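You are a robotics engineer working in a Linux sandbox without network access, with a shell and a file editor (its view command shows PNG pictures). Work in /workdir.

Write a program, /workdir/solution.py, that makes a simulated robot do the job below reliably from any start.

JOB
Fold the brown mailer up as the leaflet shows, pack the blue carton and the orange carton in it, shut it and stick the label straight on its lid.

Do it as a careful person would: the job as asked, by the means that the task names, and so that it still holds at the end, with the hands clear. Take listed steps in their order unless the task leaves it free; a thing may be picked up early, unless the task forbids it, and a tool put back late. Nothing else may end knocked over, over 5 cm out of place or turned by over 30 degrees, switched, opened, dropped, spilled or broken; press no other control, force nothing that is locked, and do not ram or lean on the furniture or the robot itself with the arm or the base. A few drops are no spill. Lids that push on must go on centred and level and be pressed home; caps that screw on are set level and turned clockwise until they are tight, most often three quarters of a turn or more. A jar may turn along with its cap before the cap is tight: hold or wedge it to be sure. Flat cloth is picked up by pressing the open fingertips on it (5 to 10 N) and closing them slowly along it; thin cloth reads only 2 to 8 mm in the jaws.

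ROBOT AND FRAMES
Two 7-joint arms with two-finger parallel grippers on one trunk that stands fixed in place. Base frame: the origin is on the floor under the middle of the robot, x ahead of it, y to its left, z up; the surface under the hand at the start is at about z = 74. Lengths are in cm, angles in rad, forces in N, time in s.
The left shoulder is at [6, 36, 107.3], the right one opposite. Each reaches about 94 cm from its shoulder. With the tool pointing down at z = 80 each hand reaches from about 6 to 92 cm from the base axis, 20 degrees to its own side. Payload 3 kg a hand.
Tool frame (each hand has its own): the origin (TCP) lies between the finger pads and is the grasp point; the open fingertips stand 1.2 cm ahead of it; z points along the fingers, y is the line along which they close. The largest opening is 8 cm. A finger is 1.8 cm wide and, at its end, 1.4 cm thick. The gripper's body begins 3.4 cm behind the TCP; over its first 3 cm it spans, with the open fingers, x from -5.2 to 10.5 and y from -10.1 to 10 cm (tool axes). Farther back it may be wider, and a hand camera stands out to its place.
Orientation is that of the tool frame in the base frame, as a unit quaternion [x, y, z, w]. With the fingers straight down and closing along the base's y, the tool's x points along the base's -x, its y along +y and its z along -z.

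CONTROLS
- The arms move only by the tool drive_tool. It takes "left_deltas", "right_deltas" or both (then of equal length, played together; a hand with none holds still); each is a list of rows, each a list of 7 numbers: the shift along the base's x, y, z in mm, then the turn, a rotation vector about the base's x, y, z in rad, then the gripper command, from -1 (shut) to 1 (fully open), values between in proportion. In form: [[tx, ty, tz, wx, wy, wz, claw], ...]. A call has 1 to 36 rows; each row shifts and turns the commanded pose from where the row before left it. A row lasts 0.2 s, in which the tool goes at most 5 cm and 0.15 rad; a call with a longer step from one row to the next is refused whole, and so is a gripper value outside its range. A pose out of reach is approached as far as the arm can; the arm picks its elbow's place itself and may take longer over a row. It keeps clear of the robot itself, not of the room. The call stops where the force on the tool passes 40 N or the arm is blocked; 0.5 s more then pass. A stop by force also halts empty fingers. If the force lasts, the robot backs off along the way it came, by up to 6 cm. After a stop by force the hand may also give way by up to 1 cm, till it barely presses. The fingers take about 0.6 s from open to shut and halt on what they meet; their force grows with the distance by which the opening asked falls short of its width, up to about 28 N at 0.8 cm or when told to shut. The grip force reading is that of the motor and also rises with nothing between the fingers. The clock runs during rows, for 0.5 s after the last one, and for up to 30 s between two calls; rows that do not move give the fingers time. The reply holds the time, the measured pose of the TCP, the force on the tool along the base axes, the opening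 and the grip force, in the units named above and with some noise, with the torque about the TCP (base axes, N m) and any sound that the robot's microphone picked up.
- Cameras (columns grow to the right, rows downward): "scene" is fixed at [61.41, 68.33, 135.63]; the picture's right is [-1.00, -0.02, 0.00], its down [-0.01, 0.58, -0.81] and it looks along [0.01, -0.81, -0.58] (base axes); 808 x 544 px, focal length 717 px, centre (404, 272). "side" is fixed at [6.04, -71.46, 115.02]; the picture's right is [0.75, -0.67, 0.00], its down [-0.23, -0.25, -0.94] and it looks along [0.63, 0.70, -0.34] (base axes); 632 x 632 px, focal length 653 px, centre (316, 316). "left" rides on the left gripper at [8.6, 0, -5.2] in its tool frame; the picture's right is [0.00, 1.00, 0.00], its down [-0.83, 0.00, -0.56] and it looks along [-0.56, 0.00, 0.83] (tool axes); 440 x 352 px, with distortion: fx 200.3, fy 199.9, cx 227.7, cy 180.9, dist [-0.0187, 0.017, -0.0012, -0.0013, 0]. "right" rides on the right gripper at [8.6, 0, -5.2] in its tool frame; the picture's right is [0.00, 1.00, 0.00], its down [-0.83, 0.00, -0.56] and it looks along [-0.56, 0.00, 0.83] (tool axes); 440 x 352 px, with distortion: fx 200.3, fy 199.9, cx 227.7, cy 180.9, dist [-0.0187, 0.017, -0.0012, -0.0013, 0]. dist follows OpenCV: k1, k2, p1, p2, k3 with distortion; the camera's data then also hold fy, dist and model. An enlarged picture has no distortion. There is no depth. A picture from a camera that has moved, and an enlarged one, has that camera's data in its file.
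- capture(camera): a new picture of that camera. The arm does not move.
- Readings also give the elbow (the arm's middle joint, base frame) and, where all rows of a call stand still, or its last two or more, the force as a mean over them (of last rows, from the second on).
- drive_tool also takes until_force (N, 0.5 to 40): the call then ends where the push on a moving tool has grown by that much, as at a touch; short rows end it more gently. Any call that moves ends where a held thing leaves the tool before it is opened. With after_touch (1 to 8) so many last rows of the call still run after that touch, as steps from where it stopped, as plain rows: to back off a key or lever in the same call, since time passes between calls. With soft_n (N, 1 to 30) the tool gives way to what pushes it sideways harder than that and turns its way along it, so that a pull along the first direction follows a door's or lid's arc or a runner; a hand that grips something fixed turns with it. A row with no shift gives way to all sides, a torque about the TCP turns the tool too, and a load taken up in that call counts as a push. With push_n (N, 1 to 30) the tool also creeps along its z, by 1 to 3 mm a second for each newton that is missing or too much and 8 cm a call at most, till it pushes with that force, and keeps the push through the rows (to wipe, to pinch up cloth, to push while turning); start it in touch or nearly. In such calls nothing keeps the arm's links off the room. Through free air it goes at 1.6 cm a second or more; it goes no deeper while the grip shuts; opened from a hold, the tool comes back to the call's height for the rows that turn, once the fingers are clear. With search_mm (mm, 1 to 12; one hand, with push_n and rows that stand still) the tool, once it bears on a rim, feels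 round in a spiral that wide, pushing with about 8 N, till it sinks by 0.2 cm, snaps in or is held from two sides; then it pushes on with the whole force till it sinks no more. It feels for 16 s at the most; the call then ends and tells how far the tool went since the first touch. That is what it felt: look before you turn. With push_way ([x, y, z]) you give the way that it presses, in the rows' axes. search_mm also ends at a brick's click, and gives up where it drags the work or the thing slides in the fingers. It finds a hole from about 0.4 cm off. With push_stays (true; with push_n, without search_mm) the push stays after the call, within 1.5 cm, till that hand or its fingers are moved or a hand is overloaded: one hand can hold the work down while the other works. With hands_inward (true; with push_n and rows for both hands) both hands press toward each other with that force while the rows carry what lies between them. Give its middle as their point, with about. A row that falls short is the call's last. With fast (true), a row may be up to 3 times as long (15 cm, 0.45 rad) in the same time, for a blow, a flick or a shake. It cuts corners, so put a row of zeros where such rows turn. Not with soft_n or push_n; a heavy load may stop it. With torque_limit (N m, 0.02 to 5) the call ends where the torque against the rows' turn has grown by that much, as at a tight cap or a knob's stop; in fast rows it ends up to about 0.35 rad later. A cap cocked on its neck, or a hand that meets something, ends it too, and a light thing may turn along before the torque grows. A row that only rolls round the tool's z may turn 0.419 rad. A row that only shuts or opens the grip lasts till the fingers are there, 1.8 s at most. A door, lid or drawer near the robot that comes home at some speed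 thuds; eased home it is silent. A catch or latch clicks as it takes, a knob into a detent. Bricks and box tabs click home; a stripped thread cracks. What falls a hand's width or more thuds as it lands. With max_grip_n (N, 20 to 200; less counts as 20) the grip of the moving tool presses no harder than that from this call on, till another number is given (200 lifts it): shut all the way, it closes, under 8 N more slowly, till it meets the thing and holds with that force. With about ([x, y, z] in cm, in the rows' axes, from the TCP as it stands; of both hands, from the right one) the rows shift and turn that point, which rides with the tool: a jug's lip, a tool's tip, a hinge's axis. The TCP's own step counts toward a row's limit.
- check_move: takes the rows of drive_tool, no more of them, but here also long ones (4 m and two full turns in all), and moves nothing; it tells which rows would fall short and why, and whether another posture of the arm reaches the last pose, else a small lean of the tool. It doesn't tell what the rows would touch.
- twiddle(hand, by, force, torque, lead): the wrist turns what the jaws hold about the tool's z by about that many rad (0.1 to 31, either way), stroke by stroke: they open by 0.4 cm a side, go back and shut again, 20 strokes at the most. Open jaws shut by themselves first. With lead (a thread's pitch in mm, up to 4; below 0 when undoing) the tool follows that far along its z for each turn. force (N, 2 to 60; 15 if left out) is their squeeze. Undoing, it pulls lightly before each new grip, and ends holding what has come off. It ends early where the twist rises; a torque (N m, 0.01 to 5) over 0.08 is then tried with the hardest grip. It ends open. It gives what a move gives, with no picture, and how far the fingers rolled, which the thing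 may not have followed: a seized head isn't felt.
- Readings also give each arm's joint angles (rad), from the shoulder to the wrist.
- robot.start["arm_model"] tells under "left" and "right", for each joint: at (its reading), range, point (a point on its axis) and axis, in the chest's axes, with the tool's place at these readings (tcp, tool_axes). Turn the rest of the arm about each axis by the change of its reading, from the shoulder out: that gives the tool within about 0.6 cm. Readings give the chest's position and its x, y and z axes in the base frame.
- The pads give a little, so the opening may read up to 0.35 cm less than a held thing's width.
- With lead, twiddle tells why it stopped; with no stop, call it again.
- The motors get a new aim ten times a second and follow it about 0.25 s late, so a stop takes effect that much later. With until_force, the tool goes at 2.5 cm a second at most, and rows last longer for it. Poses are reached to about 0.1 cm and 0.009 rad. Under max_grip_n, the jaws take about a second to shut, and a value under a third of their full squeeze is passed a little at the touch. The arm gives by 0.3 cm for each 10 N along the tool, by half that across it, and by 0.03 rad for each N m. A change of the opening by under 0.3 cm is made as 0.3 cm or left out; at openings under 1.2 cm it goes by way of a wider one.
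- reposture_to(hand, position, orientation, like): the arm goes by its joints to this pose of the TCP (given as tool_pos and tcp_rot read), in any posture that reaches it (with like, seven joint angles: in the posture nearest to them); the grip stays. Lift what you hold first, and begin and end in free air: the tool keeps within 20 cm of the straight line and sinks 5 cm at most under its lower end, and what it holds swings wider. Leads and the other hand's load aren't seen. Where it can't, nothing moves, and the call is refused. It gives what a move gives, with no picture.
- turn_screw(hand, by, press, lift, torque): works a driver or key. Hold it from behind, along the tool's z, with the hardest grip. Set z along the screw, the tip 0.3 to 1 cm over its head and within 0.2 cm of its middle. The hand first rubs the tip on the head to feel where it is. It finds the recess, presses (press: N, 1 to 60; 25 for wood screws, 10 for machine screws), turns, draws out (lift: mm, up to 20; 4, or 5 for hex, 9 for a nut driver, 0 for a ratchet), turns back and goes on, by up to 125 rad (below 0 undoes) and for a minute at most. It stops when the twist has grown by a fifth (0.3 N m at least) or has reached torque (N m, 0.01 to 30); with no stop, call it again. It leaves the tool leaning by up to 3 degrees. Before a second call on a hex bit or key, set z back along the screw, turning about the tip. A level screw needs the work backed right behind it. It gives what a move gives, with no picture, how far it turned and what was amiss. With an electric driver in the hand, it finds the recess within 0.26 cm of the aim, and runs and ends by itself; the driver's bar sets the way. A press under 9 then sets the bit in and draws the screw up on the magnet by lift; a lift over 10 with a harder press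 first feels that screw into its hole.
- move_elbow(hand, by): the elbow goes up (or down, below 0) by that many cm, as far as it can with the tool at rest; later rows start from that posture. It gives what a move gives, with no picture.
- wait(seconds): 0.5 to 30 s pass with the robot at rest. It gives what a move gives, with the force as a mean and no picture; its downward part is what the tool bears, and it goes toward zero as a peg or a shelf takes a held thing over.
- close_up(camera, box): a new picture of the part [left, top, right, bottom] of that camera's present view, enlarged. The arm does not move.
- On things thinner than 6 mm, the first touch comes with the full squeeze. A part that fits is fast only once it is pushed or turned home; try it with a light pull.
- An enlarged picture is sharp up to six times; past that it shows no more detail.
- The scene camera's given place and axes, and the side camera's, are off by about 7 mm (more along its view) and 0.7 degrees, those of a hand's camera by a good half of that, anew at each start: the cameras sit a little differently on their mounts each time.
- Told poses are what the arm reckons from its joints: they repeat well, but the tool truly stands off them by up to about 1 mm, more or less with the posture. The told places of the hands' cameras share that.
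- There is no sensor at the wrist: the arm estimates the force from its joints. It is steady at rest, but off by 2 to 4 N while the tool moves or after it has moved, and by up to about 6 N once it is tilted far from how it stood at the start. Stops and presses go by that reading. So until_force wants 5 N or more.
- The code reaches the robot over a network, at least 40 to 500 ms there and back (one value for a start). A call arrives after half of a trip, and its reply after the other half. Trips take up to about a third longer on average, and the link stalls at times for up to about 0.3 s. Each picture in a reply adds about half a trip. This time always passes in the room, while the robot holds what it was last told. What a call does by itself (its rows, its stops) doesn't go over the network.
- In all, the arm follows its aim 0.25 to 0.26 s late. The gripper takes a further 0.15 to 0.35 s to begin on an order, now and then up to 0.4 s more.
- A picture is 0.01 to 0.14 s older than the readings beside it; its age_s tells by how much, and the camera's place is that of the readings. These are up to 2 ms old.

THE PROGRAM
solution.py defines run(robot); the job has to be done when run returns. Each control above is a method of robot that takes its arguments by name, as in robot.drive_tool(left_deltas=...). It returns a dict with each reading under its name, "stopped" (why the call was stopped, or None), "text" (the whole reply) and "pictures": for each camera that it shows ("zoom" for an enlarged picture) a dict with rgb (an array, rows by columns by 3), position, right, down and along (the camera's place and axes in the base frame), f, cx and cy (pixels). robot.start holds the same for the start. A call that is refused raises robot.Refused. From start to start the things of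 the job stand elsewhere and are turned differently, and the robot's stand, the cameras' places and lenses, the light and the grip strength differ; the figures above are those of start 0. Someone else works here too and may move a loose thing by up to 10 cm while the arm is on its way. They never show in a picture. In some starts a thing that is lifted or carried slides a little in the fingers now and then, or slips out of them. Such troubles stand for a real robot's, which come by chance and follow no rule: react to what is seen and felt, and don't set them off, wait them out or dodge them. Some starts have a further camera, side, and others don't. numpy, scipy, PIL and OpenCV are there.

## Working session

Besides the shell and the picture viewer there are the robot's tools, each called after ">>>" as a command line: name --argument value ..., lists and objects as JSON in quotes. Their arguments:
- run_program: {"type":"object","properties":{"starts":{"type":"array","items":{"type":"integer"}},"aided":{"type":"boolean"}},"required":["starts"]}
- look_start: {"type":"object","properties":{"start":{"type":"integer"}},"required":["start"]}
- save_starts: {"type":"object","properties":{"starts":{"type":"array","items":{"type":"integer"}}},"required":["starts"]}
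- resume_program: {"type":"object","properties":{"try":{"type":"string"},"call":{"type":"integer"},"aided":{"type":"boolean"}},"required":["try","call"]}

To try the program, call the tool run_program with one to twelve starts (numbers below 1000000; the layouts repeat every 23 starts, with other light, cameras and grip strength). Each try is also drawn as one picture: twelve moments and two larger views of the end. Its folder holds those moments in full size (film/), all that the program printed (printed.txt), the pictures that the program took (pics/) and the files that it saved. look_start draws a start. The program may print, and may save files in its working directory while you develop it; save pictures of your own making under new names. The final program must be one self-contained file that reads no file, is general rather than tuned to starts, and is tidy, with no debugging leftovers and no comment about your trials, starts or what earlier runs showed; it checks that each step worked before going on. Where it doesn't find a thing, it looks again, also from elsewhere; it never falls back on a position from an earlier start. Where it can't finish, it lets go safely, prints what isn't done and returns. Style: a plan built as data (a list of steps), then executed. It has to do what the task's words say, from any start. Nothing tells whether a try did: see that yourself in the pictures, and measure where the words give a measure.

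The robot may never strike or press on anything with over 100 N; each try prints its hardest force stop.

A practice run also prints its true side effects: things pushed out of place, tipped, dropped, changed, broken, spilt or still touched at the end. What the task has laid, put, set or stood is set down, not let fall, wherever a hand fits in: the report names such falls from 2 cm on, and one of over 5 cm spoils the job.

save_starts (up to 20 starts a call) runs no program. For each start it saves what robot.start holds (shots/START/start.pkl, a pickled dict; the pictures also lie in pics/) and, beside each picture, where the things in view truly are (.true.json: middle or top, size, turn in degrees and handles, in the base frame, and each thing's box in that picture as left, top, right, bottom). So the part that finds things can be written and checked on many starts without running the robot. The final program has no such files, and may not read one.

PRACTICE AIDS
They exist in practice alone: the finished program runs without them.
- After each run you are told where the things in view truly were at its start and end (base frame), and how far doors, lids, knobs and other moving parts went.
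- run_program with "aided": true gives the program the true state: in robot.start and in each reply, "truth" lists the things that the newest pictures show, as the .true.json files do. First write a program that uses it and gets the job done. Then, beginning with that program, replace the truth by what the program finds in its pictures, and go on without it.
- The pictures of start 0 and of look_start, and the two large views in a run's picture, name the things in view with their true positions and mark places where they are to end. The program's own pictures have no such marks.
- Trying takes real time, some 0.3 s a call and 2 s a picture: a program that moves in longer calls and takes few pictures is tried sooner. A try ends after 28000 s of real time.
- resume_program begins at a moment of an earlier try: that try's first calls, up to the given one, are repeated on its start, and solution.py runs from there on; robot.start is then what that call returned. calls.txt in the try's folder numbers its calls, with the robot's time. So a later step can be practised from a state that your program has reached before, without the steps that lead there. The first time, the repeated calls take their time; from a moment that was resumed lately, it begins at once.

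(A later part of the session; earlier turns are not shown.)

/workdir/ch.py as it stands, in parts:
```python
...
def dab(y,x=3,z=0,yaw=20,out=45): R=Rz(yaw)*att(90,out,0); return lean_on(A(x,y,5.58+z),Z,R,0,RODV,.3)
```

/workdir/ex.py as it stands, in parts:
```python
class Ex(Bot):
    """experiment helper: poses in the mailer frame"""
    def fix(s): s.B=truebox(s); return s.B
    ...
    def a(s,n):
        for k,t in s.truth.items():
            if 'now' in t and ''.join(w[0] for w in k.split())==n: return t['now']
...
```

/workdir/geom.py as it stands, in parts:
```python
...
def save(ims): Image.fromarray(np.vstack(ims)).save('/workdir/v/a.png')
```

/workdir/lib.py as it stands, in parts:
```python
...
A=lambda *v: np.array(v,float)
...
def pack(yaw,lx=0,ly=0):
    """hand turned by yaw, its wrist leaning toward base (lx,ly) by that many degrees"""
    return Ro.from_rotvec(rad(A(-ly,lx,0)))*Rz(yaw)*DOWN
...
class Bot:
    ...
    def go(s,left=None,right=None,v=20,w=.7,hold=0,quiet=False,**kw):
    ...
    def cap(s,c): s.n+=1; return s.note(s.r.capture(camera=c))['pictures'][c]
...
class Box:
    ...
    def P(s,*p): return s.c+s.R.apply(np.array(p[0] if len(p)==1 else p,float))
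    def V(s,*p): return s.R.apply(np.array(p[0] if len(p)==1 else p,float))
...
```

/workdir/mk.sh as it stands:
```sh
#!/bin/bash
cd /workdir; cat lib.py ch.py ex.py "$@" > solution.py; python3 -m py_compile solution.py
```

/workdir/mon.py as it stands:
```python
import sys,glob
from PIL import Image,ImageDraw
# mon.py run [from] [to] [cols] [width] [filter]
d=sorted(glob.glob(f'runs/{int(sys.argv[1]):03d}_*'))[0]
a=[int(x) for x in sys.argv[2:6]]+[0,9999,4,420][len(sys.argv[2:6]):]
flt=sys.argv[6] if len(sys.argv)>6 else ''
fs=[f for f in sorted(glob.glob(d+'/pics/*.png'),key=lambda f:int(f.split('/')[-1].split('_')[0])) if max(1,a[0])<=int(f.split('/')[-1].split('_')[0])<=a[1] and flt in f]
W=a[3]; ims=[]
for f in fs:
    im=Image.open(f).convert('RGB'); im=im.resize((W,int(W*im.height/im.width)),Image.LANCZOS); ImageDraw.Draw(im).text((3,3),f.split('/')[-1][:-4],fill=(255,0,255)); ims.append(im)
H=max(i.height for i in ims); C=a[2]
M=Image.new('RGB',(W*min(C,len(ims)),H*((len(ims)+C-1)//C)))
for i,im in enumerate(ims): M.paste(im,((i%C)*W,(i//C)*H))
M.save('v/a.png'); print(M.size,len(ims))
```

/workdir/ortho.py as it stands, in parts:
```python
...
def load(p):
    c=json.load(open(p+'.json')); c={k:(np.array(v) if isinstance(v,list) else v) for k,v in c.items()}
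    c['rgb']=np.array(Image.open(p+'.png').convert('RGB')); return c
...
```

>>> resume_program --try "067_start2" --call 250 --aided true

```text
start 2: the program ran to its end; ended at 605 s after 25 calls; force stops 0; side effects: none; picture: runs/069_start2/film.png
truly, at the start (base frame, cm): brown mailer middle [58.9, -1.4, 74.1], turned -84.0 degrees; blue carton middle [77.7, -18.1, 75.1], turned 65.0 degrees; brown mailer inside top [59.3, -1.3, 74.3], turned -84.0 degrees; orange carton middle [58.6, -36.2, 75.1], turned 85.0 degrees; label middle [63.8, 31.1, 81.5], turned -115.0 degrees; brown mailer right front ear middle [52.2, -13.0, 74.1], turned to -0.0 degrees (shut 90.0, open 0.0); brown mailer right inner wall middle [60.7, -18.7, 74.1], turned to 0.0 degrees (shut 90.0, open 0.0); brown mailer right wall top middle [60.4, -15.8, 74.1], turned to 0.0 degrees (shut 90.0, open 0.0); brown mailer right outer wall middle [60.1, -12.8, 74.1], turned to -0.0 degrees (shut 90.0, open 0.0); label feeder middle [67.9, 29.1, 77.7], turned -115.0 degrees; brown mailer front wall middle [50.9, -2.2, 74.1], turned to 0.0 degrees (shut 90.0, open 0.0); brown mailer right back ear middle [67.9, -11.3, 74.1], turned to 0.0 degrees (shut 90.0, open 0.0); brown mailer left inner wall middle [57.0, 15.9, 74.1], turned to 0.0 degrees (shut 90.0, open 0.0); brown mailer back wall middle [66.9, -0.5, 74.1], turned to -0.0 degrees (shut 90.0, open 0.0); brown mailer left wall top middle [57.3, 13.0, 74.1], turned to 0.0 degrees (shut 90.0, open 0.0); brown mailer left back ear middle [65.6, 10.3, 74.1], turned to 0.0 degrees (shut 90.0, open 0.0)
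truly, at the end (base frame, cm): brown mailer middle [57.2, 2.9, 74.1], turned -91.0 degrees; label middle [57.5, -0.2, 79.4], turned -91.0 degrees; brown mailer right wall top middle [57.0, -5.6, 79.5], turned to 78.7 degrees (shut 90.0, open 0.0); brown mailer front wall middle [51.7, 3.0, 76.8], turned to 89.4 degrees (shut 90.0, open 0.0); brown mailer tuck flap middle [52.1, 3.0, 76.7], turned to 88.0 degrees (shut 90.0, open 0.0); brown mailer right lid wing middle [57.1, -4.9, 77.3], turned to 88.8 degrees (shut 90.0, open 0.0); brown mailer right outer wall middle [57.0, -6.0, 76.8], turned to 89.6 degrees (shut 90.0, open 0.0); brown mailer right inner wall middle [57.0, -5.3, 77.0], turned to 100.3 degrees (shut 90.0, open 0.0); brown mailer lid middle [57.2, 2.9, 79.2], turned to 91.5 degrees (shut 90.0, open 0.0); brown mailer right front ear middle [53.9, -5.6, 76.7], turned to 89.5 degrees (shut 90.0, open 0.0); brown mailer back wall middle [62.5, 2.8, 76.8], turned to 91.0 degrees (shut 90.0, open 0.0); brown mailer left wall top middle [57.4, 11.4, 79.5], turned to 90.4 degrees (shut 90.0, open 0.0); brown mailer left lid wing middle [57.4, 10.6, 77.3], turned to 88.8 degrees (shut 90.0, open 0.0); brown mailer left inner wall middle [57.3, 11.0, 76.8], turned to 88.8 degrees (shut 90.0, open 0.0); brown mailer left outer wall middle [57.4, 11.7, 76.8], turned to 89.5 degrees (shut 90.0, open 0.0); leaflet middle [98.5, -6.0, 87.3], turned -97.0 degrees
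truly, parts that move: brown mailer right front ear turns from 90 (shut) to 0 (open) degrees: -0 at the start, -0 to 89.5 on the way, 89.5 at the end; brown mailer right inner wall turns from 90 (shut) to 0 (open) degrees: 0 at the start, 0 to 100.3 on the way, 100.3 at the end; brown mailer right wall top turns from 90 (shut) to 0 (open) degrees: 0 at the start, 0 to 78.8 on the way, 78.7 at the end; brown mailer right outer wall turns from 90 (shut) to 0 (open) degrees: -0 at the start, -0 to 89.6 on the way, 89.6 at the end; brown mailer front wall turns from 90 (shut) to 0 (open) degrees: 0 at the start, 0 to 89.4 on the way, 89.4 at the end; brown mailer right back ear turns from 90 (shut) to 0 (open) degrees: 0 at the start, 0 to 0 on the way, 0 at the end; brown mailer left inner wall turns from 90 (shut) to 0 (open) degrees: 0 at the start, 0 to 88.8 on the way, 88.8 at the end; brown mailer back wall turns from 90 (shut) to 0 (open) degrees: -0 at the start, -0 to 91.1 on the way, 91 at the end
[1.791, 0.766, -1.035, 2.215, 0.867, 0.112, -1.391]
over (array([3.08, 1.35, 9.3 ]), 0.0, 55, [80.2, 86.4], True) [0.3 1.4 2.2] [-0.4 -0.2  1.4] 90.1
.15 (array([3.07, 1.55, 8.2 ]), 0.0, 43, [79.6, 84.8], True) [0.7 1.3 2.8] [-0.7  0.1  0.9] 90.1
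.6 (array([3.08, 1.15, 7.2 ]), 0.0, 23, [79.6, 82.9], True) [0.6 1.2 2.8] [-1.1 -0.1  0.9] 90.1
1 (array([3.09, 0.55, 6.3 ]), 0.0, 3, [79.3, 81.3], True) [0.2 3.  5.3] [-0.5 -0.   0.9] 91.4
pressed (array([3.09, 0.45, 6.3 ]), 0.0, 3, [79.3, 81.3], True) [0.3 2.1 5.2] [-2.7  0.3  3.7] 91.5
open (array([3.09, 0.45, 6.3 ]), 0.0, 3, [79.3, 81.3], True) [0.8 1.1 1.9] [-3.1  0.8  3.7] 91.5
back 1 (array([3.1 , 0.15, 6.  ]), 0.0, 3, [79.3, 80.7], True) [-0.4  2.5  2.3] [-2.6  0.8  3.8] 91.5
back 2 (array([ 3.1 , -0.05,  5.4 ]), 0.0, 3, [79.2, 79.6], True) [-1.5  0.9  3.1] [-3.2  0.8  3.9] 91.5
back 3.5 (array([ 3.1 , -0.05,  5.4 ]), 0.0, 3, [79.2, 79.6], True) [-0.9  1.2  1.6] [-3.3  0.9  3.8] 91.5
free (array([ 3.1 , -0.05,  5.4 ]), 0.0, 3, [79.2, 79.6], True) [-0.8  2.4  3. ] [-2.7  0.8  1.2] 91.5
[1.97, 0.759, -0.963, 2.402, 1.021, -0.026, -1.367]
```

```bash
cd /workdir; python3 mon.py 69 309 999 5 380 zoom
```

```text
(1900, 760) 10
```

View /workdir/v/a.png

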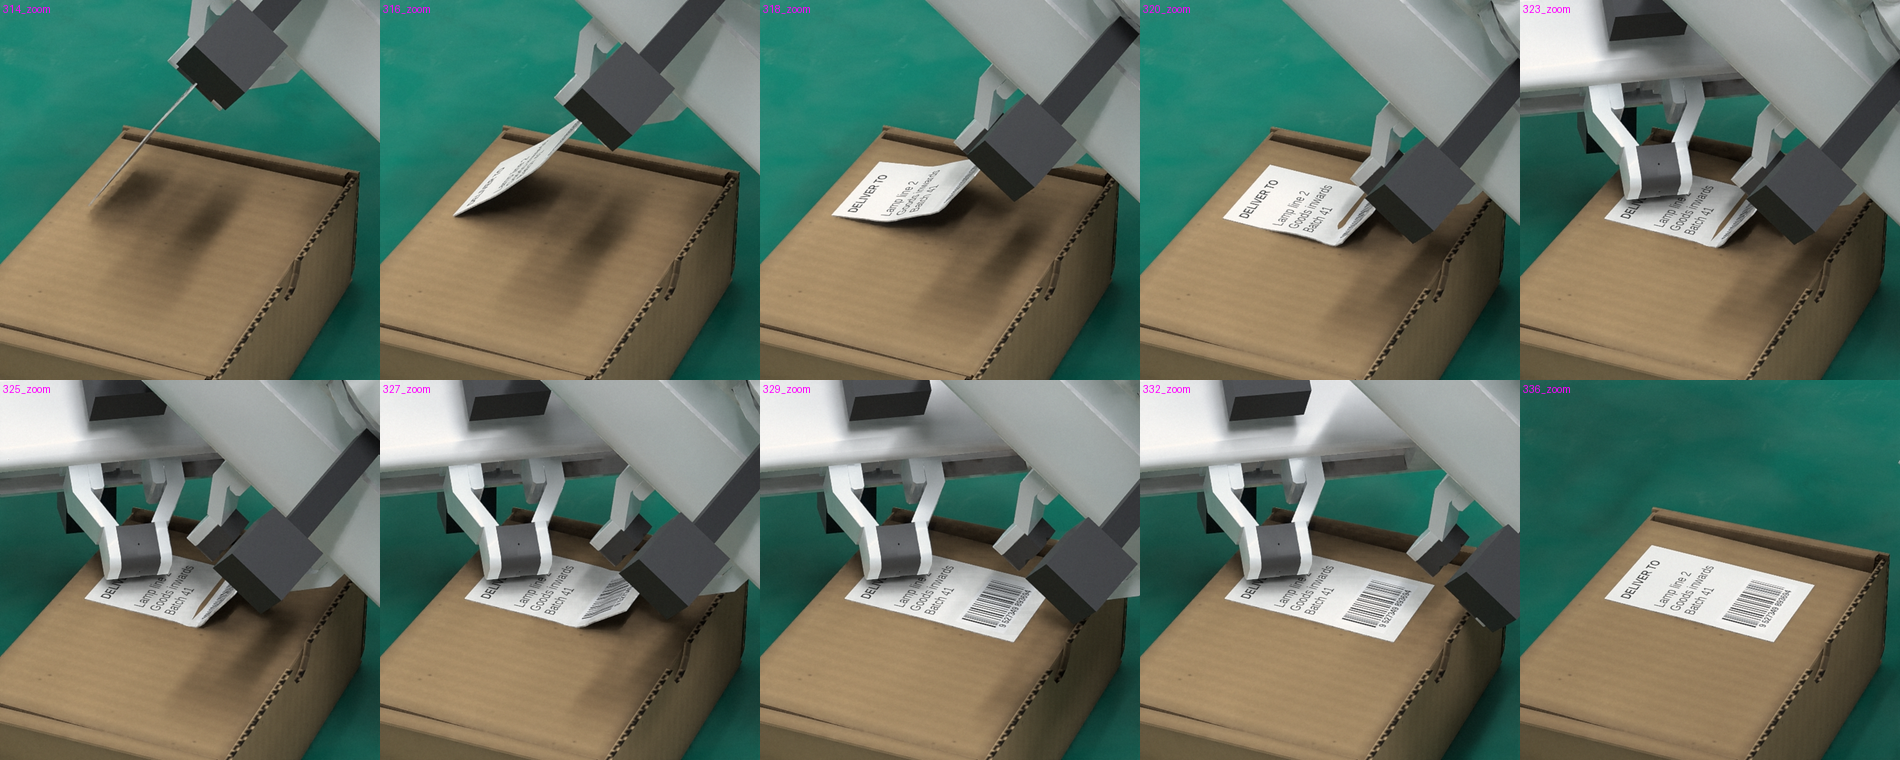

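```bash
cd /workdir
cat lay.py; python3 lay.py
```

```text
import json,glob,numpy as np,cv2
from ortho import *
ims=[]
for n in range(23):
    c=load(f'shots/{n}/pics/000_scene')
    im,ok=ortho(c,np.array([0,0,74.]),np.array([0,-1,0.]),np.array([1,0,0.]),(-60,60),(30,115),2.7)
    im[~ok]=0
    im=np.ascontiguousarray(im)
    for x in range(40,115,10): cv2.line(im,(0,int((115-x)*2.7)),(6,int((115-x)*2.7)),(255,255,0),1); cv2.putText(im,str(x),(7,int((115-x)*2.7)+3),0,.3,(255,255,0),1)
    cv2.line(im,(162,0),(162,229),(255,0,0),1)
    cv2.putText(im,str(n),(290,15),0,.5,(255,0,255),2); ims.append(im)
ims+= [ims[0]*0]*2
M=np.vstack([np.hstack(ims[i:i+5]) for i in range(0,25,5)])
Image.fromarray(M).save('v/b.png')
```

View /workdir/v/b.png

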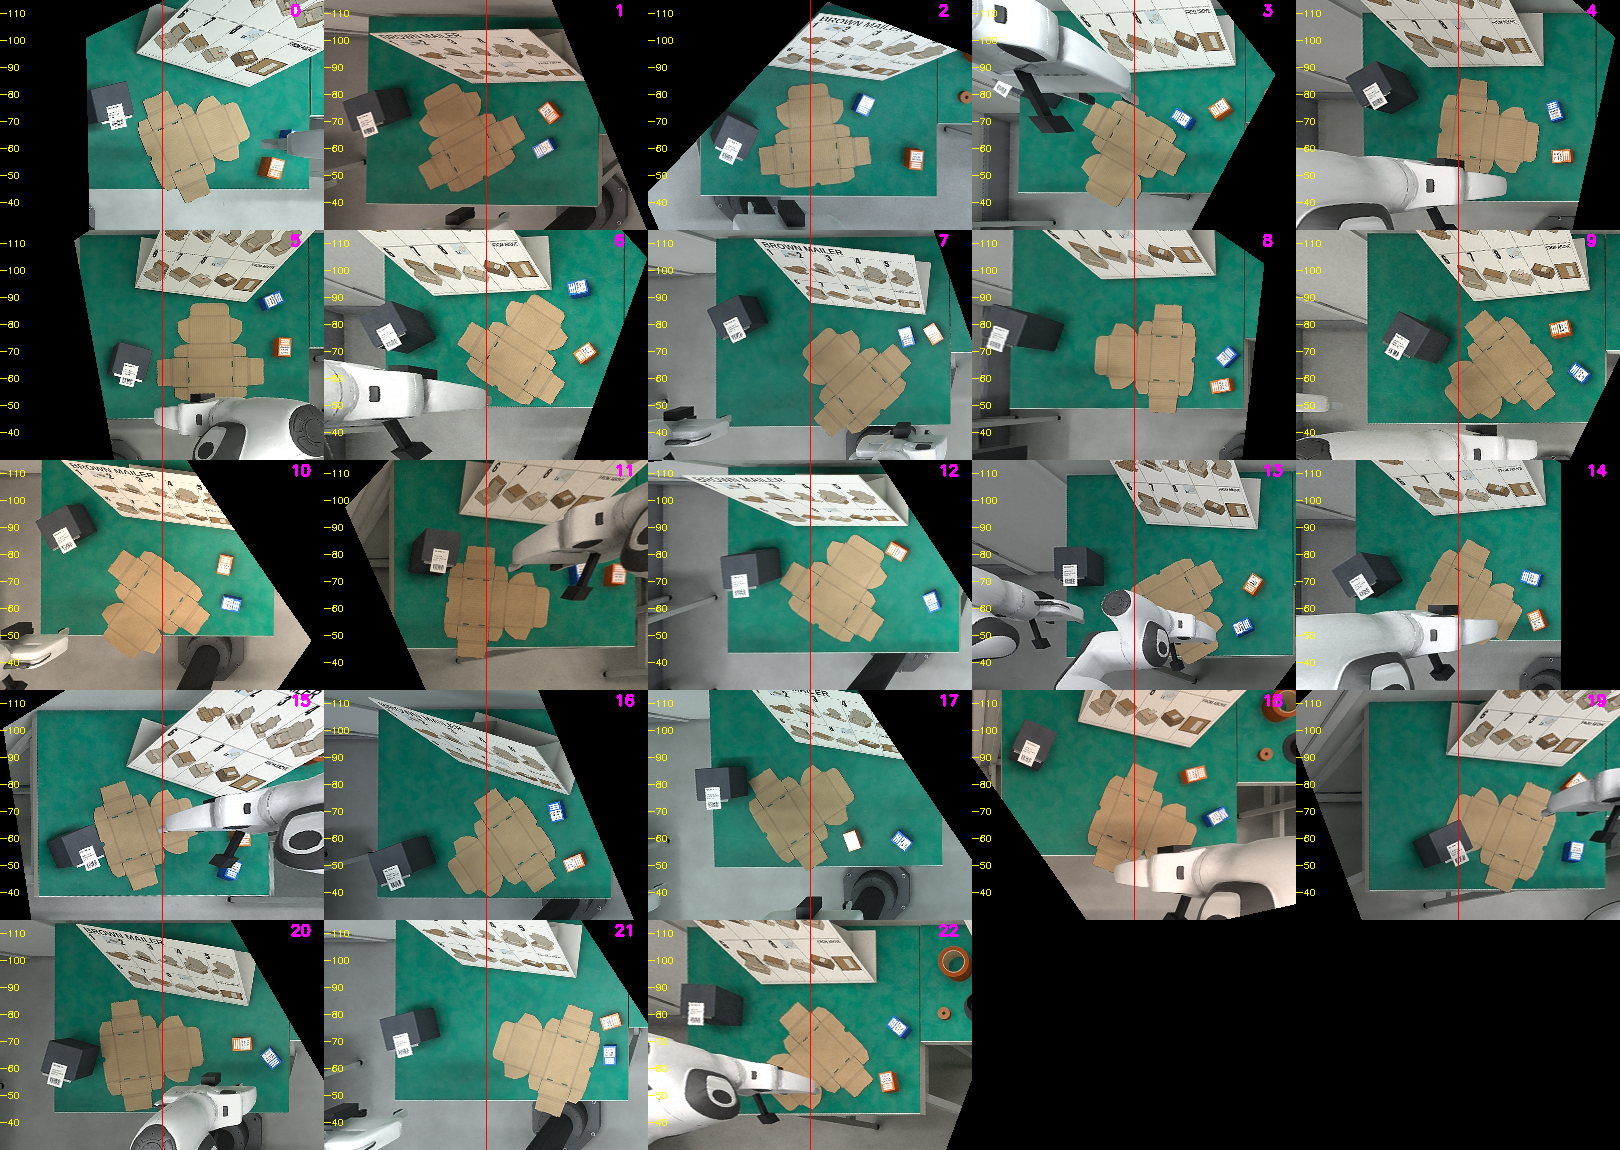

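```bash
cd /workdir; python3 - <<'E'
import pickle,numpy as np,json,glob
from PIL import Image
ims=[]
for n in range(23):
    S=pickle.load(open(f'shots/{n}/start.pkl','rb')); T={}
    for f in glob.glob(f'shots/{n}/pics/*.true.json'):
        for t in json.load(open(f))['things']: T[t['name']]=t
    g=lambda k:(T[k]['centre'][:2],T[k]['yaw']) if k in T else None
    print(n,S['left_tool_pos'],S['right_tool_pos'],'side' in S['pictures'],g('brown mailer'),g('leaflet'),T.get('leaflet',{}).get('size'))
    if n in(1,3,10,11,13,17,18,19): ims.append(S['pictures']['left']['rgb'])
print({k:(v if k!='rgb' else v.shape) for k,v in S['pictures']['left'].items()}); print([k for k in S]); print(S['arm_model']['left'])
Image.fromarray(np.vstack([np.hstack(ims[:4]),np.hstack(ims[4:])])).save('v/a.png')
E
```

```text
0 [60.5, 10.94, 105.2] [51.14, -34.41, 103.12] True ([59.4, -3.4], -157.0) None None
1 [58.38, 24.1, 98.76] [50.14, -23.9, 98.87] True ([58.5, 5.5], -61.0) None None
2 [63.74, 27.7, 106.94] [48.42, -19.2, 99.36] True ([58.9, -1.4], -84.0) None None
3 [50.11, 21.4, 98.86] [59.78, -26.12, 101.88] True ([64.2, 0.5], 61.0) None None
4 [65.17, 11.12, 105.22] [44.84, -33.66, 101.52] True ([63.9, -4.0], 173.0) None None
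5 [47.97, 7.45, 101.88] [45.47, -37.0, 99.0] True ([61.5, -18.7], -90.0) None None
6 [50.69, 15.31, 105.46] [50.0, -28.0, 104.13] True ([64.8, -10.6], -123.0) None None
7 [56.57, 12.45, 98.3] [53.15, -42.4, 100.62] True ([57.1, -19.0], -47.0) None None
8 [65.44, 13.0, 99.37] [42.22, -32.76, 107.68] True ([67.8, -12.3], -3.0) None None
9 [47.94, 7.46, 99.5] [37.79, -40.2, 101.34] True ([67.0, -21.6], 40.0) None None
10 [63.55, 19.85, 97.6] [47.13, -23.48, 101.82] True ([65.1, 1.3], 53.0) None None
11 [56.03, 20.34, 106.27] [49.16, -27.43, 103.05] True ([60.6, 6.0], 175.0) None None
12 [52.62, 11.05, 102.43] [50.75, -44.04, 98.48] True ([63.2, -8.9], -123.0) None None
13 [48.21, 5.44, 100.21] [42.01, -32.75, 98.2] True ([66.5, -10.1], 118.0) None None
14 [58.81, 15.26, 98.16] [57.98, -25.6, 99.42] True ([66.9, 2.6], 152.0) None None
15 [56.33, 27.21, 102.67] [55.86, -27.69, 98.35] True ([61.4, 11.5], -163.0) None None
16 [53.84, 16.28, 108.2] [47.0, -31.73, 105.65] True ([60.3, -10.8], 34.0) None None
17 [58.4, 26.57, 104.87] [54.93, -19.49, 106.92] True ([66.9, 11.1], -148.0) None None
18 [47.15, 22.31, 106.5] [55.42, -26.98, 103.26] True ([67.5, 5.0], 158.0) None None
19 [52.67, 4.05, 105.75] [46.36, -43.15, 98.42] True ([58.0, -18.9], -23.0) None None
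20 [53.59, 28.54, 108.4] [62.49, -30.75, 101.72] True ([65.1, 11.4], -172.0) None None
21 [64.13, 0.35, 107.28] [40.54, -39.58, 102.83] True ([63.8, -27.7], -18.0) None None
22 [56.84, 13.52, 99.21] [45.98, -23.05, 97.59] True ([67.6, -6.8], 44.0) None None
{'position': array([ 48.19,  13.45, 104.38]), 'right': array([ 0.0025,  1.    , -0.001 ]), 'down': array([ 0.8269, -0.0015,  0.5624]), 'along': array([ 0.5624, -0.0022, -0.8269]), 'f': 200.3, 'cx': 227.7, 'cy': 180.9, 'fy': 199.9, 'dist': array([-0.0187,  0.017 , -0.0012, -0.0013,  0.    ]), 'model': 'radial', 'age_s': 0.046, 'rgb': (352, 440, 3)}
['stopped', 'text', 't', 'left_tool_pos', 'left_tcp_rot', 'left_ft_force', 'left_moment', 'left_grip_width', 'left_grasp_force', 'left_joint angles', 'left_elbow', 'right_tool_pos', 'right_tcp_rot', 'right_ft_force', 'right_moment', 'right_grip_width', 'right_grasp_force', 'right_joint angles', 'right_elbow', 'chest position', 'chest axes', 'pictures', 'arm_model']
{'at': [0.33214, 0.11432, 0.08604, 2.14065, -0.01379, 0.88698, 0.42499], 'range': [[-2.86234, 2.86234], [-1.72788, 1.72788], [-2.86234, 2.86234], [0.10472, 3.03687], [-2.86234, 2.86234], [-0.57596, 3.12414], [-3.64774, 2.07694]], 'point': [[6.0, 36.0, 0.0], [6.0, 36.0, 0.0], [9.41, 34.82, 31.39], [16.9, 31.49, 30.46], [48.8, 17.14, 12.6], [48.8, 17.14, 12.6], [56.82, 13.51, 1.9]], 'axis': [[0.0, 0.0, -1.0], [0.3261, 0.9453, 0.0], [-0.1078, 0.0372, -0.9935], [0.4056, 0.914, -0.0098], [-0.7061, 0.3201, 0.6316], [0.4136, 0.9105, 0.0009], [-0.0006, -0.0007, 1.0]], 'slides': [False, False, False, False, False, False, False], 'tcp': [56.82, 13.52, -8.1], 'tool_axes': [[-1.0, 0.0013, -0.0006], [0.0013, 1.0, 0.0007], [0.0006, 0.0007, -1.0]]}
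```

View /workdir/v/a.png

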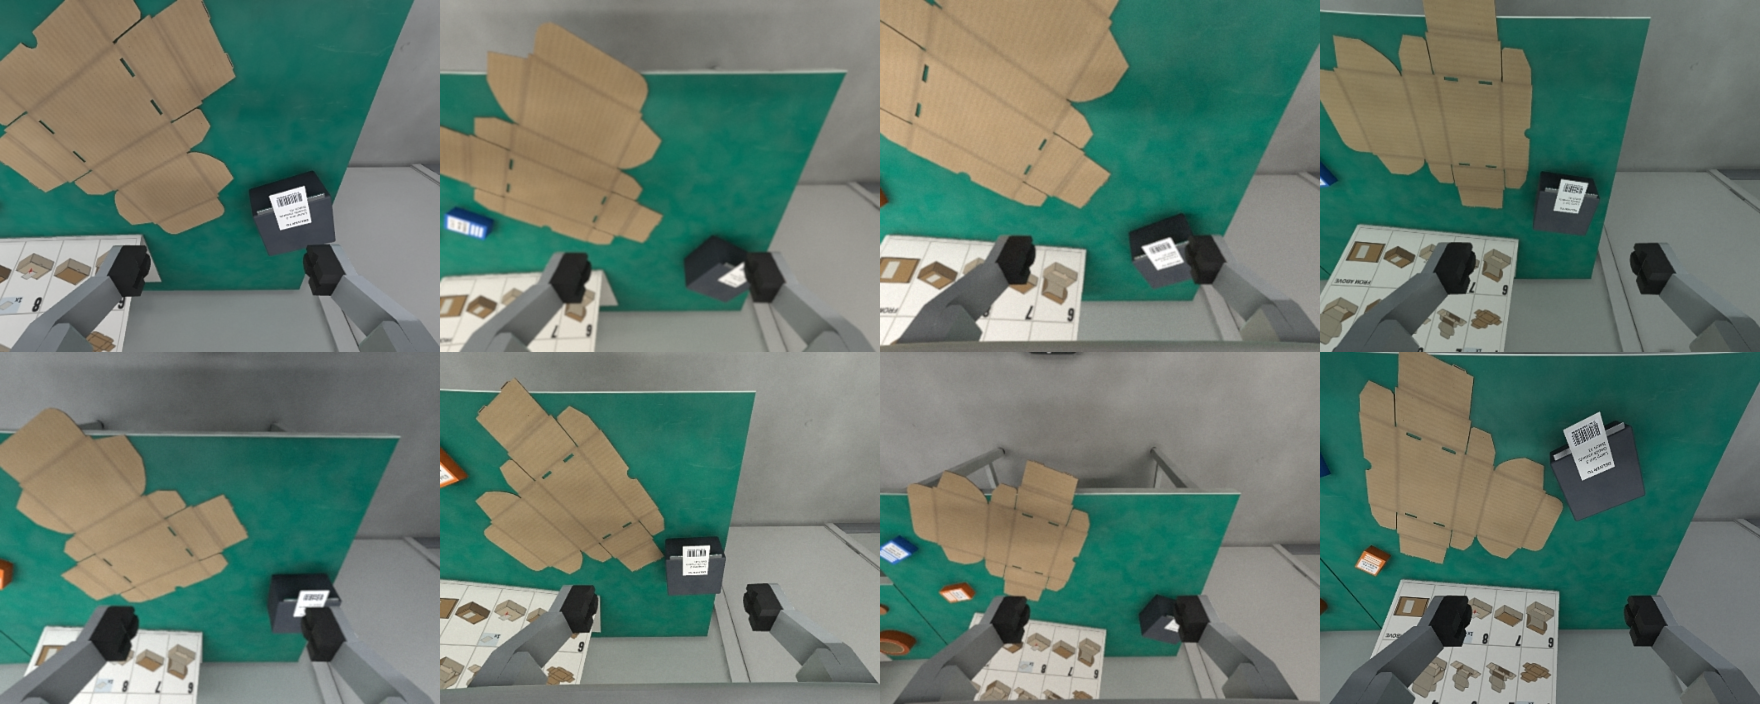

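```bash
cd /workdir; cat > e27.py <<'E'
def run(robot):
    b=Ex(robot); B=b.fix(); c=B.P(0,6,0); cy=float(np.clip(c[1],-20,8)); V={'0':{h:robot.start['pictures'][h] for h in('left','right')}}
    def snap(k): V[k]={h:b.cap(h) for h in('left','right')}; print(k,b.last['t'],b.last['left_joint angles'],b.last['right_joint angles'])
    b.go(left=(A(49,cy+24,109),pack(0),8),right=(A(49,cy-24,109),pack(0),8),v=22); snap('1')
    b.go(left=(A(62,cy+20,106),pack(-90,0,-12),8),right=(A(62,cy-20,106),pack(90,0,12),8),v=22); snap('2')
    b.go(left=(A(62,cy+17,96),pack(-150,0,0),8),right=(A(62,cy-17,96),pack(150,0,0),8),v=22); snap('3')
    pickle.dump((V,b.truth),open('views.pkl','wb'))
E
./mk.sh e27.py
```

```text
(no output)
```

>>> run_program --starts '[3,10,18,19]' --aided true

```text
start 3: the program ran to its end; ended at 10 s after 9 calls; force stops 0; side effects: none; picture: runs/070_start3/film.png
truly, at the start (base frame, cm): brown mailer middle [64.2, 0.5, 74.1], turned 61.0 degrees; blue carton middle [71.0, -18.9, 75.1], turned -33.0 degrees; brown mailer inside top [63.8, 0.7, 74.3], turned 61.0 degrees; orange carton middle [74.5, -32.8, 75.1], turned 35.0 degrees; label middle [79.2, 35.7, 81.5], turned -124.0 degrees; brown mailer right lid wing middle [54.8, 16.7, 74.1], turned to 0.0 degrees (shut 90.0, open 0.0); brown mailer tuck flap middle [43.7, 12.0, 74.1], turned to -0.0 degrees (shut 90.0, open 0.0); brown mailer lid middle [50.2, 8.3, 74.1], turned to -0.0 degrees (shut 90.0, open 0.0); brown mailer right back ear middle [62.5, 13.8, 74.1], turned to 0.0 degrees (shut 90.0, open 0.0); brown mailer left inner wall middle [55.7, -14.7, 74.1], turned to 0.0 degrees (shut 90.0, open 0.0); brown mailer back wall middle [57.1, 4.4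, 74.1], turned to -0.0 degrees (shut 90.0, open 0.0); brown mailer left wall top middle [57.1, -12.1, 74.1], turned to 0.0 degrees (shut 90.0, open 0.0); brown mailer left front ear middle [65.8, -12.8, 74.1], turned to -0.0 degrees (shut 90.0, open 0.0); brown mailer left outer wall middle [58.5, -9.5, 74.1], turned to -0.0 degrees (shut 90.0, open 0.0); brown mailer left lid wing middle [45.5, -0.1, 74.1], turned to 0.0 degrees (shut 90.0, open 0.0); brown mailer right outer wall middle [69.8, 10.5, 74.1], turned to -0.0 degrees (shut 90.0, open 0.0)
truly, at the end (base frame, cm): brown mailer middle [64.2, 0.5, 74.1], turned 61.0 degrees; blue carton middle [71.0, -18.9, 75.1], turned -33.0 degrees; brown mailer inside top [63.8, 0.7, 74.3], turned 61.0 degrees; orange carton middle [74.5, -32.8, 75.1], turned 35.0 degrees; label middle [79.2, 35.7, 81.5], turned -124.0 degrees; brown mailer left front ear middle [65.8, -12.8, 74.1], turned to -0.0 degrees (shut 90.0, open 0.0); brown mailer left wall top middle [57.1, -12.1, 74.1], turned to 0.0 degrees (shut 90.0, open 0.0); brown mailer left outer wall middle [58.5, -9.5, 74.1], turned to -0.0 degrees (shut 90.0, open 0.0); brown mailer left inner wall middle [55.7, -14.7, 74.1], turned to 0.0 degrees (shut 90.0, open 0.0); brown mailer right back ear middle [62.5, 13.8, 74.1], turned to 0.0 degrees (shut 90.0, open 0.0); brown mailer right lid wing middle [54.8, 16.7, 74.1], turned to 0.0 degrees (shut 90.0, open 0.0); brown mailer right inner wall middle [72.7, 15.7, 74.1], turned to 0.0 degrees (shut 90.0, open 0.0); brown mailer right wall top middle [71.2, 13.2, 74.1], turned to 0.0 degrees (shut 90.0, open 0.0); brown mailer right outer wall middle [69.8, 10.5, 74.1], turned to -0.0 degrees (shut 90.0,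 open 0.0); brown mailer left back ear middle [52.0, -5.1, 74.1], turned to 0.0 degrees (shut 90.0, open 0.0); brown mailer front wall middle [71.2, -3.4, 74.1], turned to 0.0 degrees (shut 90.0, open 0.0)
truly, parts that move: brown mailer right lid wing turns from 90 (shut) to 0 (open) degrees: 0 at the start, 0 to 0 on the way, 0 at the end; brown mailer tuck flap turns from 90 (shut) to 0 (open) degrees: -0 at the start, -0 to -0 on the way, -0 at the end; brown mailer lid turns from 90 (shut) to 0 (open) degrees: -0 at the start, -0 to -0 on the way, -0 at the end; brown mailer right back ear turns from 90 (shut) to 0 (open) degrees: 0 at the start, 0 to 0 on the way, 0 at the end; brown mailer left inner wall turns from 90 (shut) to 0 (open) degrees: 0 at the start, 0 to 0 on the way, 0 at the end; brown mailer back wall turns from 90 (shut) to 0 (open) degrees: -0 at the start, -0 to -0 on the way, -0 at the end; brown mailer left wall top turns from 90 (shut) to 0 (open) degrees: 0 at the start, 0 to 0 on the way, 0 at the end; brown mailer left front ear turns from 90 (shut) to 0 (open) degrees: -0 at the start, -0 to -0 on the way, -0 at the end
1 1.5 [0.171, -0.346, 0.024, 2.389, 0.01, 1.096, 0.188] [0.173, -0.295, 0.161, 2.339, 0.051, 1.093, 0.304]
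2 5.5 [0.258, 0.117, 0.021, 1.944, -0.222, 1.147, -1.196] [0.229, 0.192, 0.171, 1.84, -0.239, 1.211, -1.082]
3 8.8 [0.148, 0.23, 0.127, 2.073, -0.04, 0.84, -2.323] [0.096, 0.298, 0.3, 1.988, -0.108, 0.869, -2.171]

start 10: the program ran to its end; ended at 10 s after 9 calls; force stops 0; side effects: none; picture: runs/070_start10/film.png
truly, at the start (base frame, cm): brown mailer middle [65.1, 1.3, 74.1], turned 53.0 degrees; blue carton middle [61.7, -25.5, 75.1], turned 168.0 degrees; brown mailer inside top [64.8, 1.5, 74.3], turned 53.0 degrees; orange carton middle [75.8, -23.2, 75.1], turned -102.0 degrees; label middle [85.3, 29.4, 81.5], turned -62.0 degrees; brown mailer right back ear middle [65.3, 14.7, 74.1], turned to 0.0 degrees (shut 90.0, open 0.0); brown mailer right lid wing middle [58.0, 18.6, 74.1], turned to 0.0 degrees (shut 90.0, open 0.0); brown mailer right wall top middle [73.8, 12.9, 74.1], turned to 0.0 degrees (shut 90.0, open 0.0); brown mailer right outer wall middle [72.0, 10.5, 74.1], turned to -0.0 degrees (shut 90.0, open 0.0); brown mailer right inner wall middle [75.5, 15.3, 74.1], turned to 0.0 degrees (shut 90.0, open 0.0); brown mailer lid middle [52.3, 10.8, 74.1], turned to -0.0 degrees (shut 90.0, open 0.0); brown mailer back wall middle [58.7, 6.1, 74.1], turned to -0.0 degrees (shut 90.0, open 0.0); brown mailer tuck flap middle [46.3, 15.3, 74.1], turned to -0.0 degrees (shut 90.0, open 0.0); brown mailer left inner wall middle [54.7, -12.7, 74.1], turned to 0.0 degrees (shut 90.0, open 0.0); brown mailer right front ear middle [78.0, 5.3, 74.1], turned to -0.0 degrees (shut 90.0, open 0.0); brown mailer left wall top middle [56.5, -10.3, 74.1], turned to 0.0 degrees (shut 90.0, open 0.0)
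truly, at the end (base frame, cm): brown mailer middle [65.1, 1.3, 74.1], turned 53.0 degrees; blue carton middle [61.7, -25.5, 75.1], turned 168.0 degrees; brown mailer inside top [64.8, 1.5, 74.3], turned 53.0 degrees; orange carton middle [75.8, -23.2, 75.1], turned -102.0 degrees; label middle [85.3, 29.4, 81.5], turned -62.0 degrees; brown mailer left front ear middle [65.0, -12.1, 74.1], turned to -0.0 degrees (shut 90.0, open 0.0); brown mailer right lid wing middle [58.0, 18.6, 74.1], turned to 0.0 degrees (shut 90.0, open 0.0); brown mailer left outer wall middle [58.3, -7.9, 74.1], turned to -0.0 degrees (shut 90.0, open 0.0); brown mailer left wall top middle [56.5, -10.3, 74.1], turned to 0.0 degrees (shut 90.0, open 0.0); brown mailer left inner wall middle [54.7, -12.7, 74.1], turned to 0.0 degrees (shut 90.0, open 0.0); brown mailer right back ear middle [65.3, 14.7, 74.1], turned to 0.0 degrees (shut 90.0, open 0.0); brown mailer front wall middle [71.6, -3.5, 74.1], turned to 0.0 degrees (shut 90.0, open 0.0); brown mailer left back ear middle [52.3, -2.7, 74.1], turned to 0.0 degrees (shut 90.0, open 0.0); brown mailer lid middle [52.3, 10.8, 74.1], turned to -0.0 degrees (shut 90.0, open 0.0); brown mailer right wall top middle [73.8, 12.9, 74.1], turned to 0.0 degrees (shut 90.0, open 0.0); brown mailer right inner wall middle [75.5, 15.3, 74.1], turned to 0.0 degrees (shut 90.0, open 0.0)
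truly, parts that move: brown mailer right back ear turns from 90 (shut) to 0 (open) degrees: 0 at the start, 0 to 0 on the way, 0 at the end; brown mailer right lid wing turns from 90 (shut) to 0 (open) degrees: 0 at the start, 0 to 0 on the way, 0 at the end; brown mailer right wall top turns from 90 (shut) to 0 (open) degrees: 0 at the start, 0 to 0 on the way, 0 at the end; brown mailer right outer wall turns from 90 (shut) to 0 (open) degrees: -0 at the start, -0 to -0 on the way, -0 at the end; brown mailer right inner wall turns from 90 (shut) to 0 (open) degrees: 0 at the start, 0 to 0 on the way, 0 at the end; brown mailer lid turns from 90 (shut) to 0 (open) degrees: -0 at the start, -0 to -0 on the way, -0 at the end; brown mailer back wall turns from 90 (shut) to 0 (open) degrees: -0 at the start, -0 to -0 on the way, -0 at the end; brown mailer tuck flap turns from 90 (shut) to 0 (open) degrees: -0 at the start, -0 to -0 on the way, -0 at the end
1 1.7 [0.126, -0.356, 0.037, 2.4, 0.016, 1.093, 0.154] [0.185, -0.278, 0.18, 2.318, 0.052, 1.098, 0.33]
2 6.0 [0.222, 0.106, 0.033, 1.958, -0.23, 1.141, -1.215] [0.232, 0.206, 0.194, 1.822, -0.248, 1.213, -1.047]
3 9.1 [0.119, 0.22, 0.133, 2.087, -0.042, 0.838, -2.344] [0.096, 0.316, 0.328, 1.967, -0.133, 0.876, -2.129]

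start 18: the program ran to its end; ended at 9 s after 9 calls; force stops 0; side effects: none; picture: runs/070_start18/film.png
truly, at the start (base frame, cm): brown mailer middle [67.5, 5.0, 74.1], turned 158.0 degrees; blue carton middle [67.7, -26.9, 75.1], turned -151.0 degrees; brown mailer inside top [67.4, 4.6, 74.3], turned 158.0 degrees; orange carton middle [82.9, -19.1, 75.1], turned -167.0 degrees; label middle [87.8, 42.0, 81.5], turned -114.0 degrees; brown mailer tuck flap middle [58.7, -16.8, 74.1], turned to -0.0 degrees (shut 90.0, open 0.0); brown mailer lid middle [61.5, -9.8, 74.1], turned to -0.0 degrees (shut 90.0, open 0.0); brown mailer right inner wall middle [51.4, 11.5, 74.1], turned to -0.0 degrees (shut 90.0, open 0.0); brown mailer right wall top middle [54.1, 10.4, 74.1], turned to -0.0 degrees (shut 90.0, open 0.0); brown mailer left lid wing middle [70.4, -13.5, 74.1], turned to 0.0 degrees (shut 90.0, open 0.0); brown mailer right front ear middle [60.5, 16.4, 74.1], turned to -0.0 degrees (shut 90.0, open 0.0); brown mailer right lid wing middle [52.6, -6.3, 74.1], turned to 0.0 degrees (shut 90.0, open 0.0); brown mailer right outer wall middle [56.9, 9.3, 74.1], turned to -0.0 degrees (shut 90.0, open 0.0); brown mailer back wall middle [64.5, -2.5, 74.1], turned to -0.0 degrees (shut 90.0, open 0.0); brown mailer right back ear middle [54.5, 1.7, 74.1], turned to 0.0 degrees (shut 90.0, open 0.0); brown mailer left back ear middle [74.6, -6.4, 74.1], turned to 0.0 degrees (shut 90.0, open 0.0)
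truly, at the end (base frame, cm): brown mailer middle [67.5, 5.0, 74.1], turned 158.0 degrees; blue carton middle [67.7, -26.9, 75.1], turned -151.0 degrees; brown mailer inside top [67.4, 4.6, 74.3], turned 158.0 degrees; orange carton middle [82.9, -19.1, 75.1], turned -167.0 degrees; label middle [87.8, 42.0, 81.5], turned -114.0 degrees; brown mailer right front ear middle [60.5, 16.4, 74.1], turned to -0.0 degrees (shut 90.0, open 0.0); brown mailer tuck flap middle [58.7, -16.8, 74.1], turned to -0.0 degrees (shut 90.0, open 0.0); brown mailer lid middle [61.5, -9.8, 74.1], turned to -0.0 degrees (shut 90.0, open 0.0); brown mailer right outer wall middle [56.9, 9.3, 74.1], turned to -0.0 degrees (shut 90.0, open 0.0); brown mailer left lid wing middle [70.4, -13.5, 74.1], turned to 0.0 degrees (shut 90.0, open 0.0); brown mailer front wall middle [70.6, 12.4, 74.1], turned to 0.0 degrees (shut 90.0, open 0.0); brown mailer right wall top middle [54.1, 10.4, 74.1], turned to -0.0 degrees (shut 90.0, open 0.0); brown mailer right inner wall middle [51.4, 11.5, 74.1], turned to -0.0 degrees (shut 90.0, open 0.0); brown mailer right lid wing middle [52.6, -6.3, 74.1], turned to 0.0 degrees (shut 90.0, open 0.0); brown mailer back wall middle [64.5, -2.5, 74.1], turned to -0.0 degrees (shut 90.0, open 0.0); brown mailer right back ear middle [54.5, 1.7, 74.1], turned to 0.0 degrees (shut 90.0, open 0.0)
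truly, parts that move: brown mailer tuck flap turns from 90 (shut) to 0 (open) degrees: -0 at the start, -0 to -0 on the way, -0 at the end; brown mailer lid turns from 90 (shut) to 0 (open) degrees: -0 at the start, -0 to -0 on the way, -0 at the end; brown mailer right inner wall turns from 90 (shut) to 0 (open) degrees: -0 at the start, -0 to -0 on the way, -0 at the end; brown mailer right wall top turns from 90 (shut) to 0 (open) degrees: -0 at the start, -0 to -0 on the way, -0 at the end; brown mailer left lid wing turns from 90 (shut) to 0 (open) degrees: 0 at the start, 0 to 0 on the way, 0 at the end; brown mailer right front ear turns from 90 (shut) to 0 (open) degrees: -0 at the start, -0 to -0 on the way, -0 at the end; brown mailer right lid wing turns from 90 (shut) to 0 (open) degrees: 0 at the start, 0 to 0 on the way, 0 at the end; brown mailer right outer wall turns from 90 (shut) to 0 (open) degrees: -0 at the start, -0 to -0 on the way, -0 at the end
1 1.5 [0.15, -0.316, 0.124, 2.356, 0.044, 1.1, 0.25] [0.138, -0.33, 0.113, 2.374, 0.04, 1.093, 0.227]
2 5.5 [0.22, 0.157, 0.131, 1.888, -0.232, 1.182, -1.126] [0.216, 0.147, 0.117, 1.904, -0.237, 1.175, -1.136]
3 8.7 [0.098, 0.269, 0.25, 2.026, -0.086, 0.855, -2.222] [0.098, 0.257, 0.23, 2.044, -0.079, 0.848, -2.251]

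start 19: the program ran to its end; ended at 8 s after 9 calls; force stops 0; side effects: none; picture: runs/070_start19/film.png
truly, at the start (base frame, cm): brown mailer middle [58.0, -18.9, 74.1], turned -23.0 degrees; blue carton middle [52.2, -37.7, 75.1], turned 80.0 degrees; brown mailer inside top [58.2, -18.5, 74.3], turned -23.0 degrees; orange carton middle [76.6, -37.8, 75.1], turned 46.0 degrees; label middle [49.9, 9.8, 81.5], turned -65.0 degrees; label feeder middle [54.0, 11.8, 77.7], turned -65.0 degrees; brown mailer front wall middle [54.9, -26.3, 74.1], turned to 0.0 degrees (shut 90.0, open 0.0); brown mailer left lid wing middle [55.4, -0.4, 74.1], turned to 0.0 degrees (shut 90.0, open 0.0); brown mailer left front ear middle [45.0, -22.0, 74.1], turned to -0.0 degrees (shut 90.0, open 0.0); brown mailer right front ear middle [65.0, -30.4, 74.1], turned to -0.0 degrees (shut 90.0, open 0.0); brown mailer left back ear middle [51.1, -7.4, 74.1], turned to 0.0 degrees (shut 90.0, open 0.0); brown mailer lid middle [64.2, -4.2, 74.1], turned to -0.0 degrees (shut 90.0, open 0.0); brown mailer tuck flap middle [67.1, 2.7, 74.1], turned to -0.0 degrees (shut 90.0, open 0.0); brown mailer back wall middle [61.2, -11.5, 74.1], turned to -0.0 degrees (shut 90.0, open 0.0); brown mailer left wall top middle [44.7, -13.3, 74.1], turned to 0.0 degrees (shut 90.0, open 0.0); brown mailer left outer wall middle [47.4, -14.5, 74.1], turned to -0.0 degrees (shut 90.0, open 0.0)
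truly, at the end (base frame, cm): brown mailer middle [58.0, -18.9, 74.1], turned -23.0 degrees; blue carton middle [52.2, -37.7, 75.1], turned 80.0 degrees; brown mailer inside top [58.2, -18.5, 74.3], turned -23.0 degrees; orange carton middle [76.6, -37.8, 75.1], turned 46.0 degrees; label middle [49.9, 9.8, 81.5], turned -65.0 degrees; label feeder middle [54.0, 11.8, 77.7], turned -65.0 degrees; brown mailer right front ear middle [65.0, -30.4, 74.1], turned to -0.0 degrees (shut 90.0, open 0.0); brown mailer tuck flap middle [67.1, 2.7, 74.1], turned to -0.0 degrees (shut 90.0, open 0.0); brown mailer left lid wing middle [55.4, -0.4, 74.1], turned to 0.0 degrees (shut 90.0, open 0.0); brown mailer lid middle [64.2, -4.2, 74.1], turned to -0.0 degrees (shut 90.0, open 0.0); brown mailer front wall middle [54.9, -26.3, 74.1], turned to 0.0 degrees (shut 90.0, open 0.0); brown mailer right outer wall middle [68.7, -23.3, 74.1], turned to -0.0 degrees (shut 90.0, open 0.0); brown mailer right wall top middle [71.4, -24.5, 74.1], turned to 0.0 degrees (shut 90.0, open 0.0); brown mailer right inner wall middle [74.1, -25.6, 74.1], turned to 0.0 degrees (shut 90.0, open 0.0); brown mailer back wall middle [61.2, -11.5, 74.1], turned to -0.0 degrees (shut 90.0, open 0.0); brown mailer left back ear middle [51.1, -7.4, 74.1], turned to 0.0 degrees (shut 90.0, open 0.0)
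truly, parts that move: brown mailer front wall turns from 90 (shut) to 0 (open) degrees: 0 at the start, 0 to 0 on the way, 0 at the end; brown mailer left lid wing turns from 90 (shut) to 0 (open) degrees: 0 at the start, 0 to 0 on the way, 0 at the end; brown mailer left front ear turns from 90 (shut) to 0 (open) degrees: -0 at the start, -0 to -0 on the way, -0 at the end; brown mailer right front ear turns from 90 (shut) to 0 (open) degrees: -0 at the start, -0 to -0 on the way, -0 at the end; brown mailer left back ear turns from 90 (shut) to 0 (open) degrees: 0 at the start, 0 to 0 on the way, 0 at the end; brown mailer lid turns from 90 (shut) to 0 (open) degrees: -0 at the start, -0 to -0 on the way, -0 at the end; brown mailer tuck flap turns from 90 (shut) to 0 (open) degrees: -0 at the start, -0 to -0 on the way, -0 at the end; brown mailer back wall turns from 90 (shut) to 0 (open) degrees: -0 at the start, -0 to -0 on the way, -0 at the end
1 1.2 [0.424, -0.161, 0.103, 2.203, 0.019, 1.096, 0.518] [-0.148, -0.374, 0.108, 2.412, 0.042, 1.103, -0.068]
2 4.8 [0.405, 0.332, 0.15, 1.637, -0.236, 1.297, -0.946] [-0.007, 0.063, 0.117, 2.021, -0.25, 1.094, -1.346]
3 7.5 [0.236, 0.429, 0.323, 1.799, -0.168, 0.941, -1.993] [-0.082, 0.182, 0.185, 2.145, -0.047, 0.817, -2.489]
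```

```bash
cd /workdir; ls runs | tail -4; ls -la --time-style=full-iso runs/07*/views.pkl
```

```text
070_start10
070_start18
070_start19
070_start3
-rw-r--r-- 1 agent agent 3726017 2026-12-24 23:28:56.938939889 +0000 runs/070_start10/views.pkl
-rw-r--r-- 1 agent agent 3724982 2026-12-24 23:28:56.648707164 +0000 runs/070_start18/views.pkl
-rw-r--r-- 1 agent agent 3725643 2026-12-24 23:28:56.952103716 +0000 runs/070_start19/views.pkl
-rw-r--r-- 1 agent agent 3725717 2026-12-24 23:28:55.494939820 +0000 runs/070_start3/views.pkl
```

```bash
cd /workdir; python3 - <<'E'
import pickle,numpy as np
from PIL import Image
rows=[]
for n in (18,19):
    V,T=pickle.load(open(f'runs/070_start{n}/views.pkl','rb'))
    for h in('left','right'): rows.append(np.hstack([V[k][h]['rgb'] for k in '0123']))
Image.fromarray(np.vstack(rows)).save('v/a.png')
E
```

```text
(no output)
```

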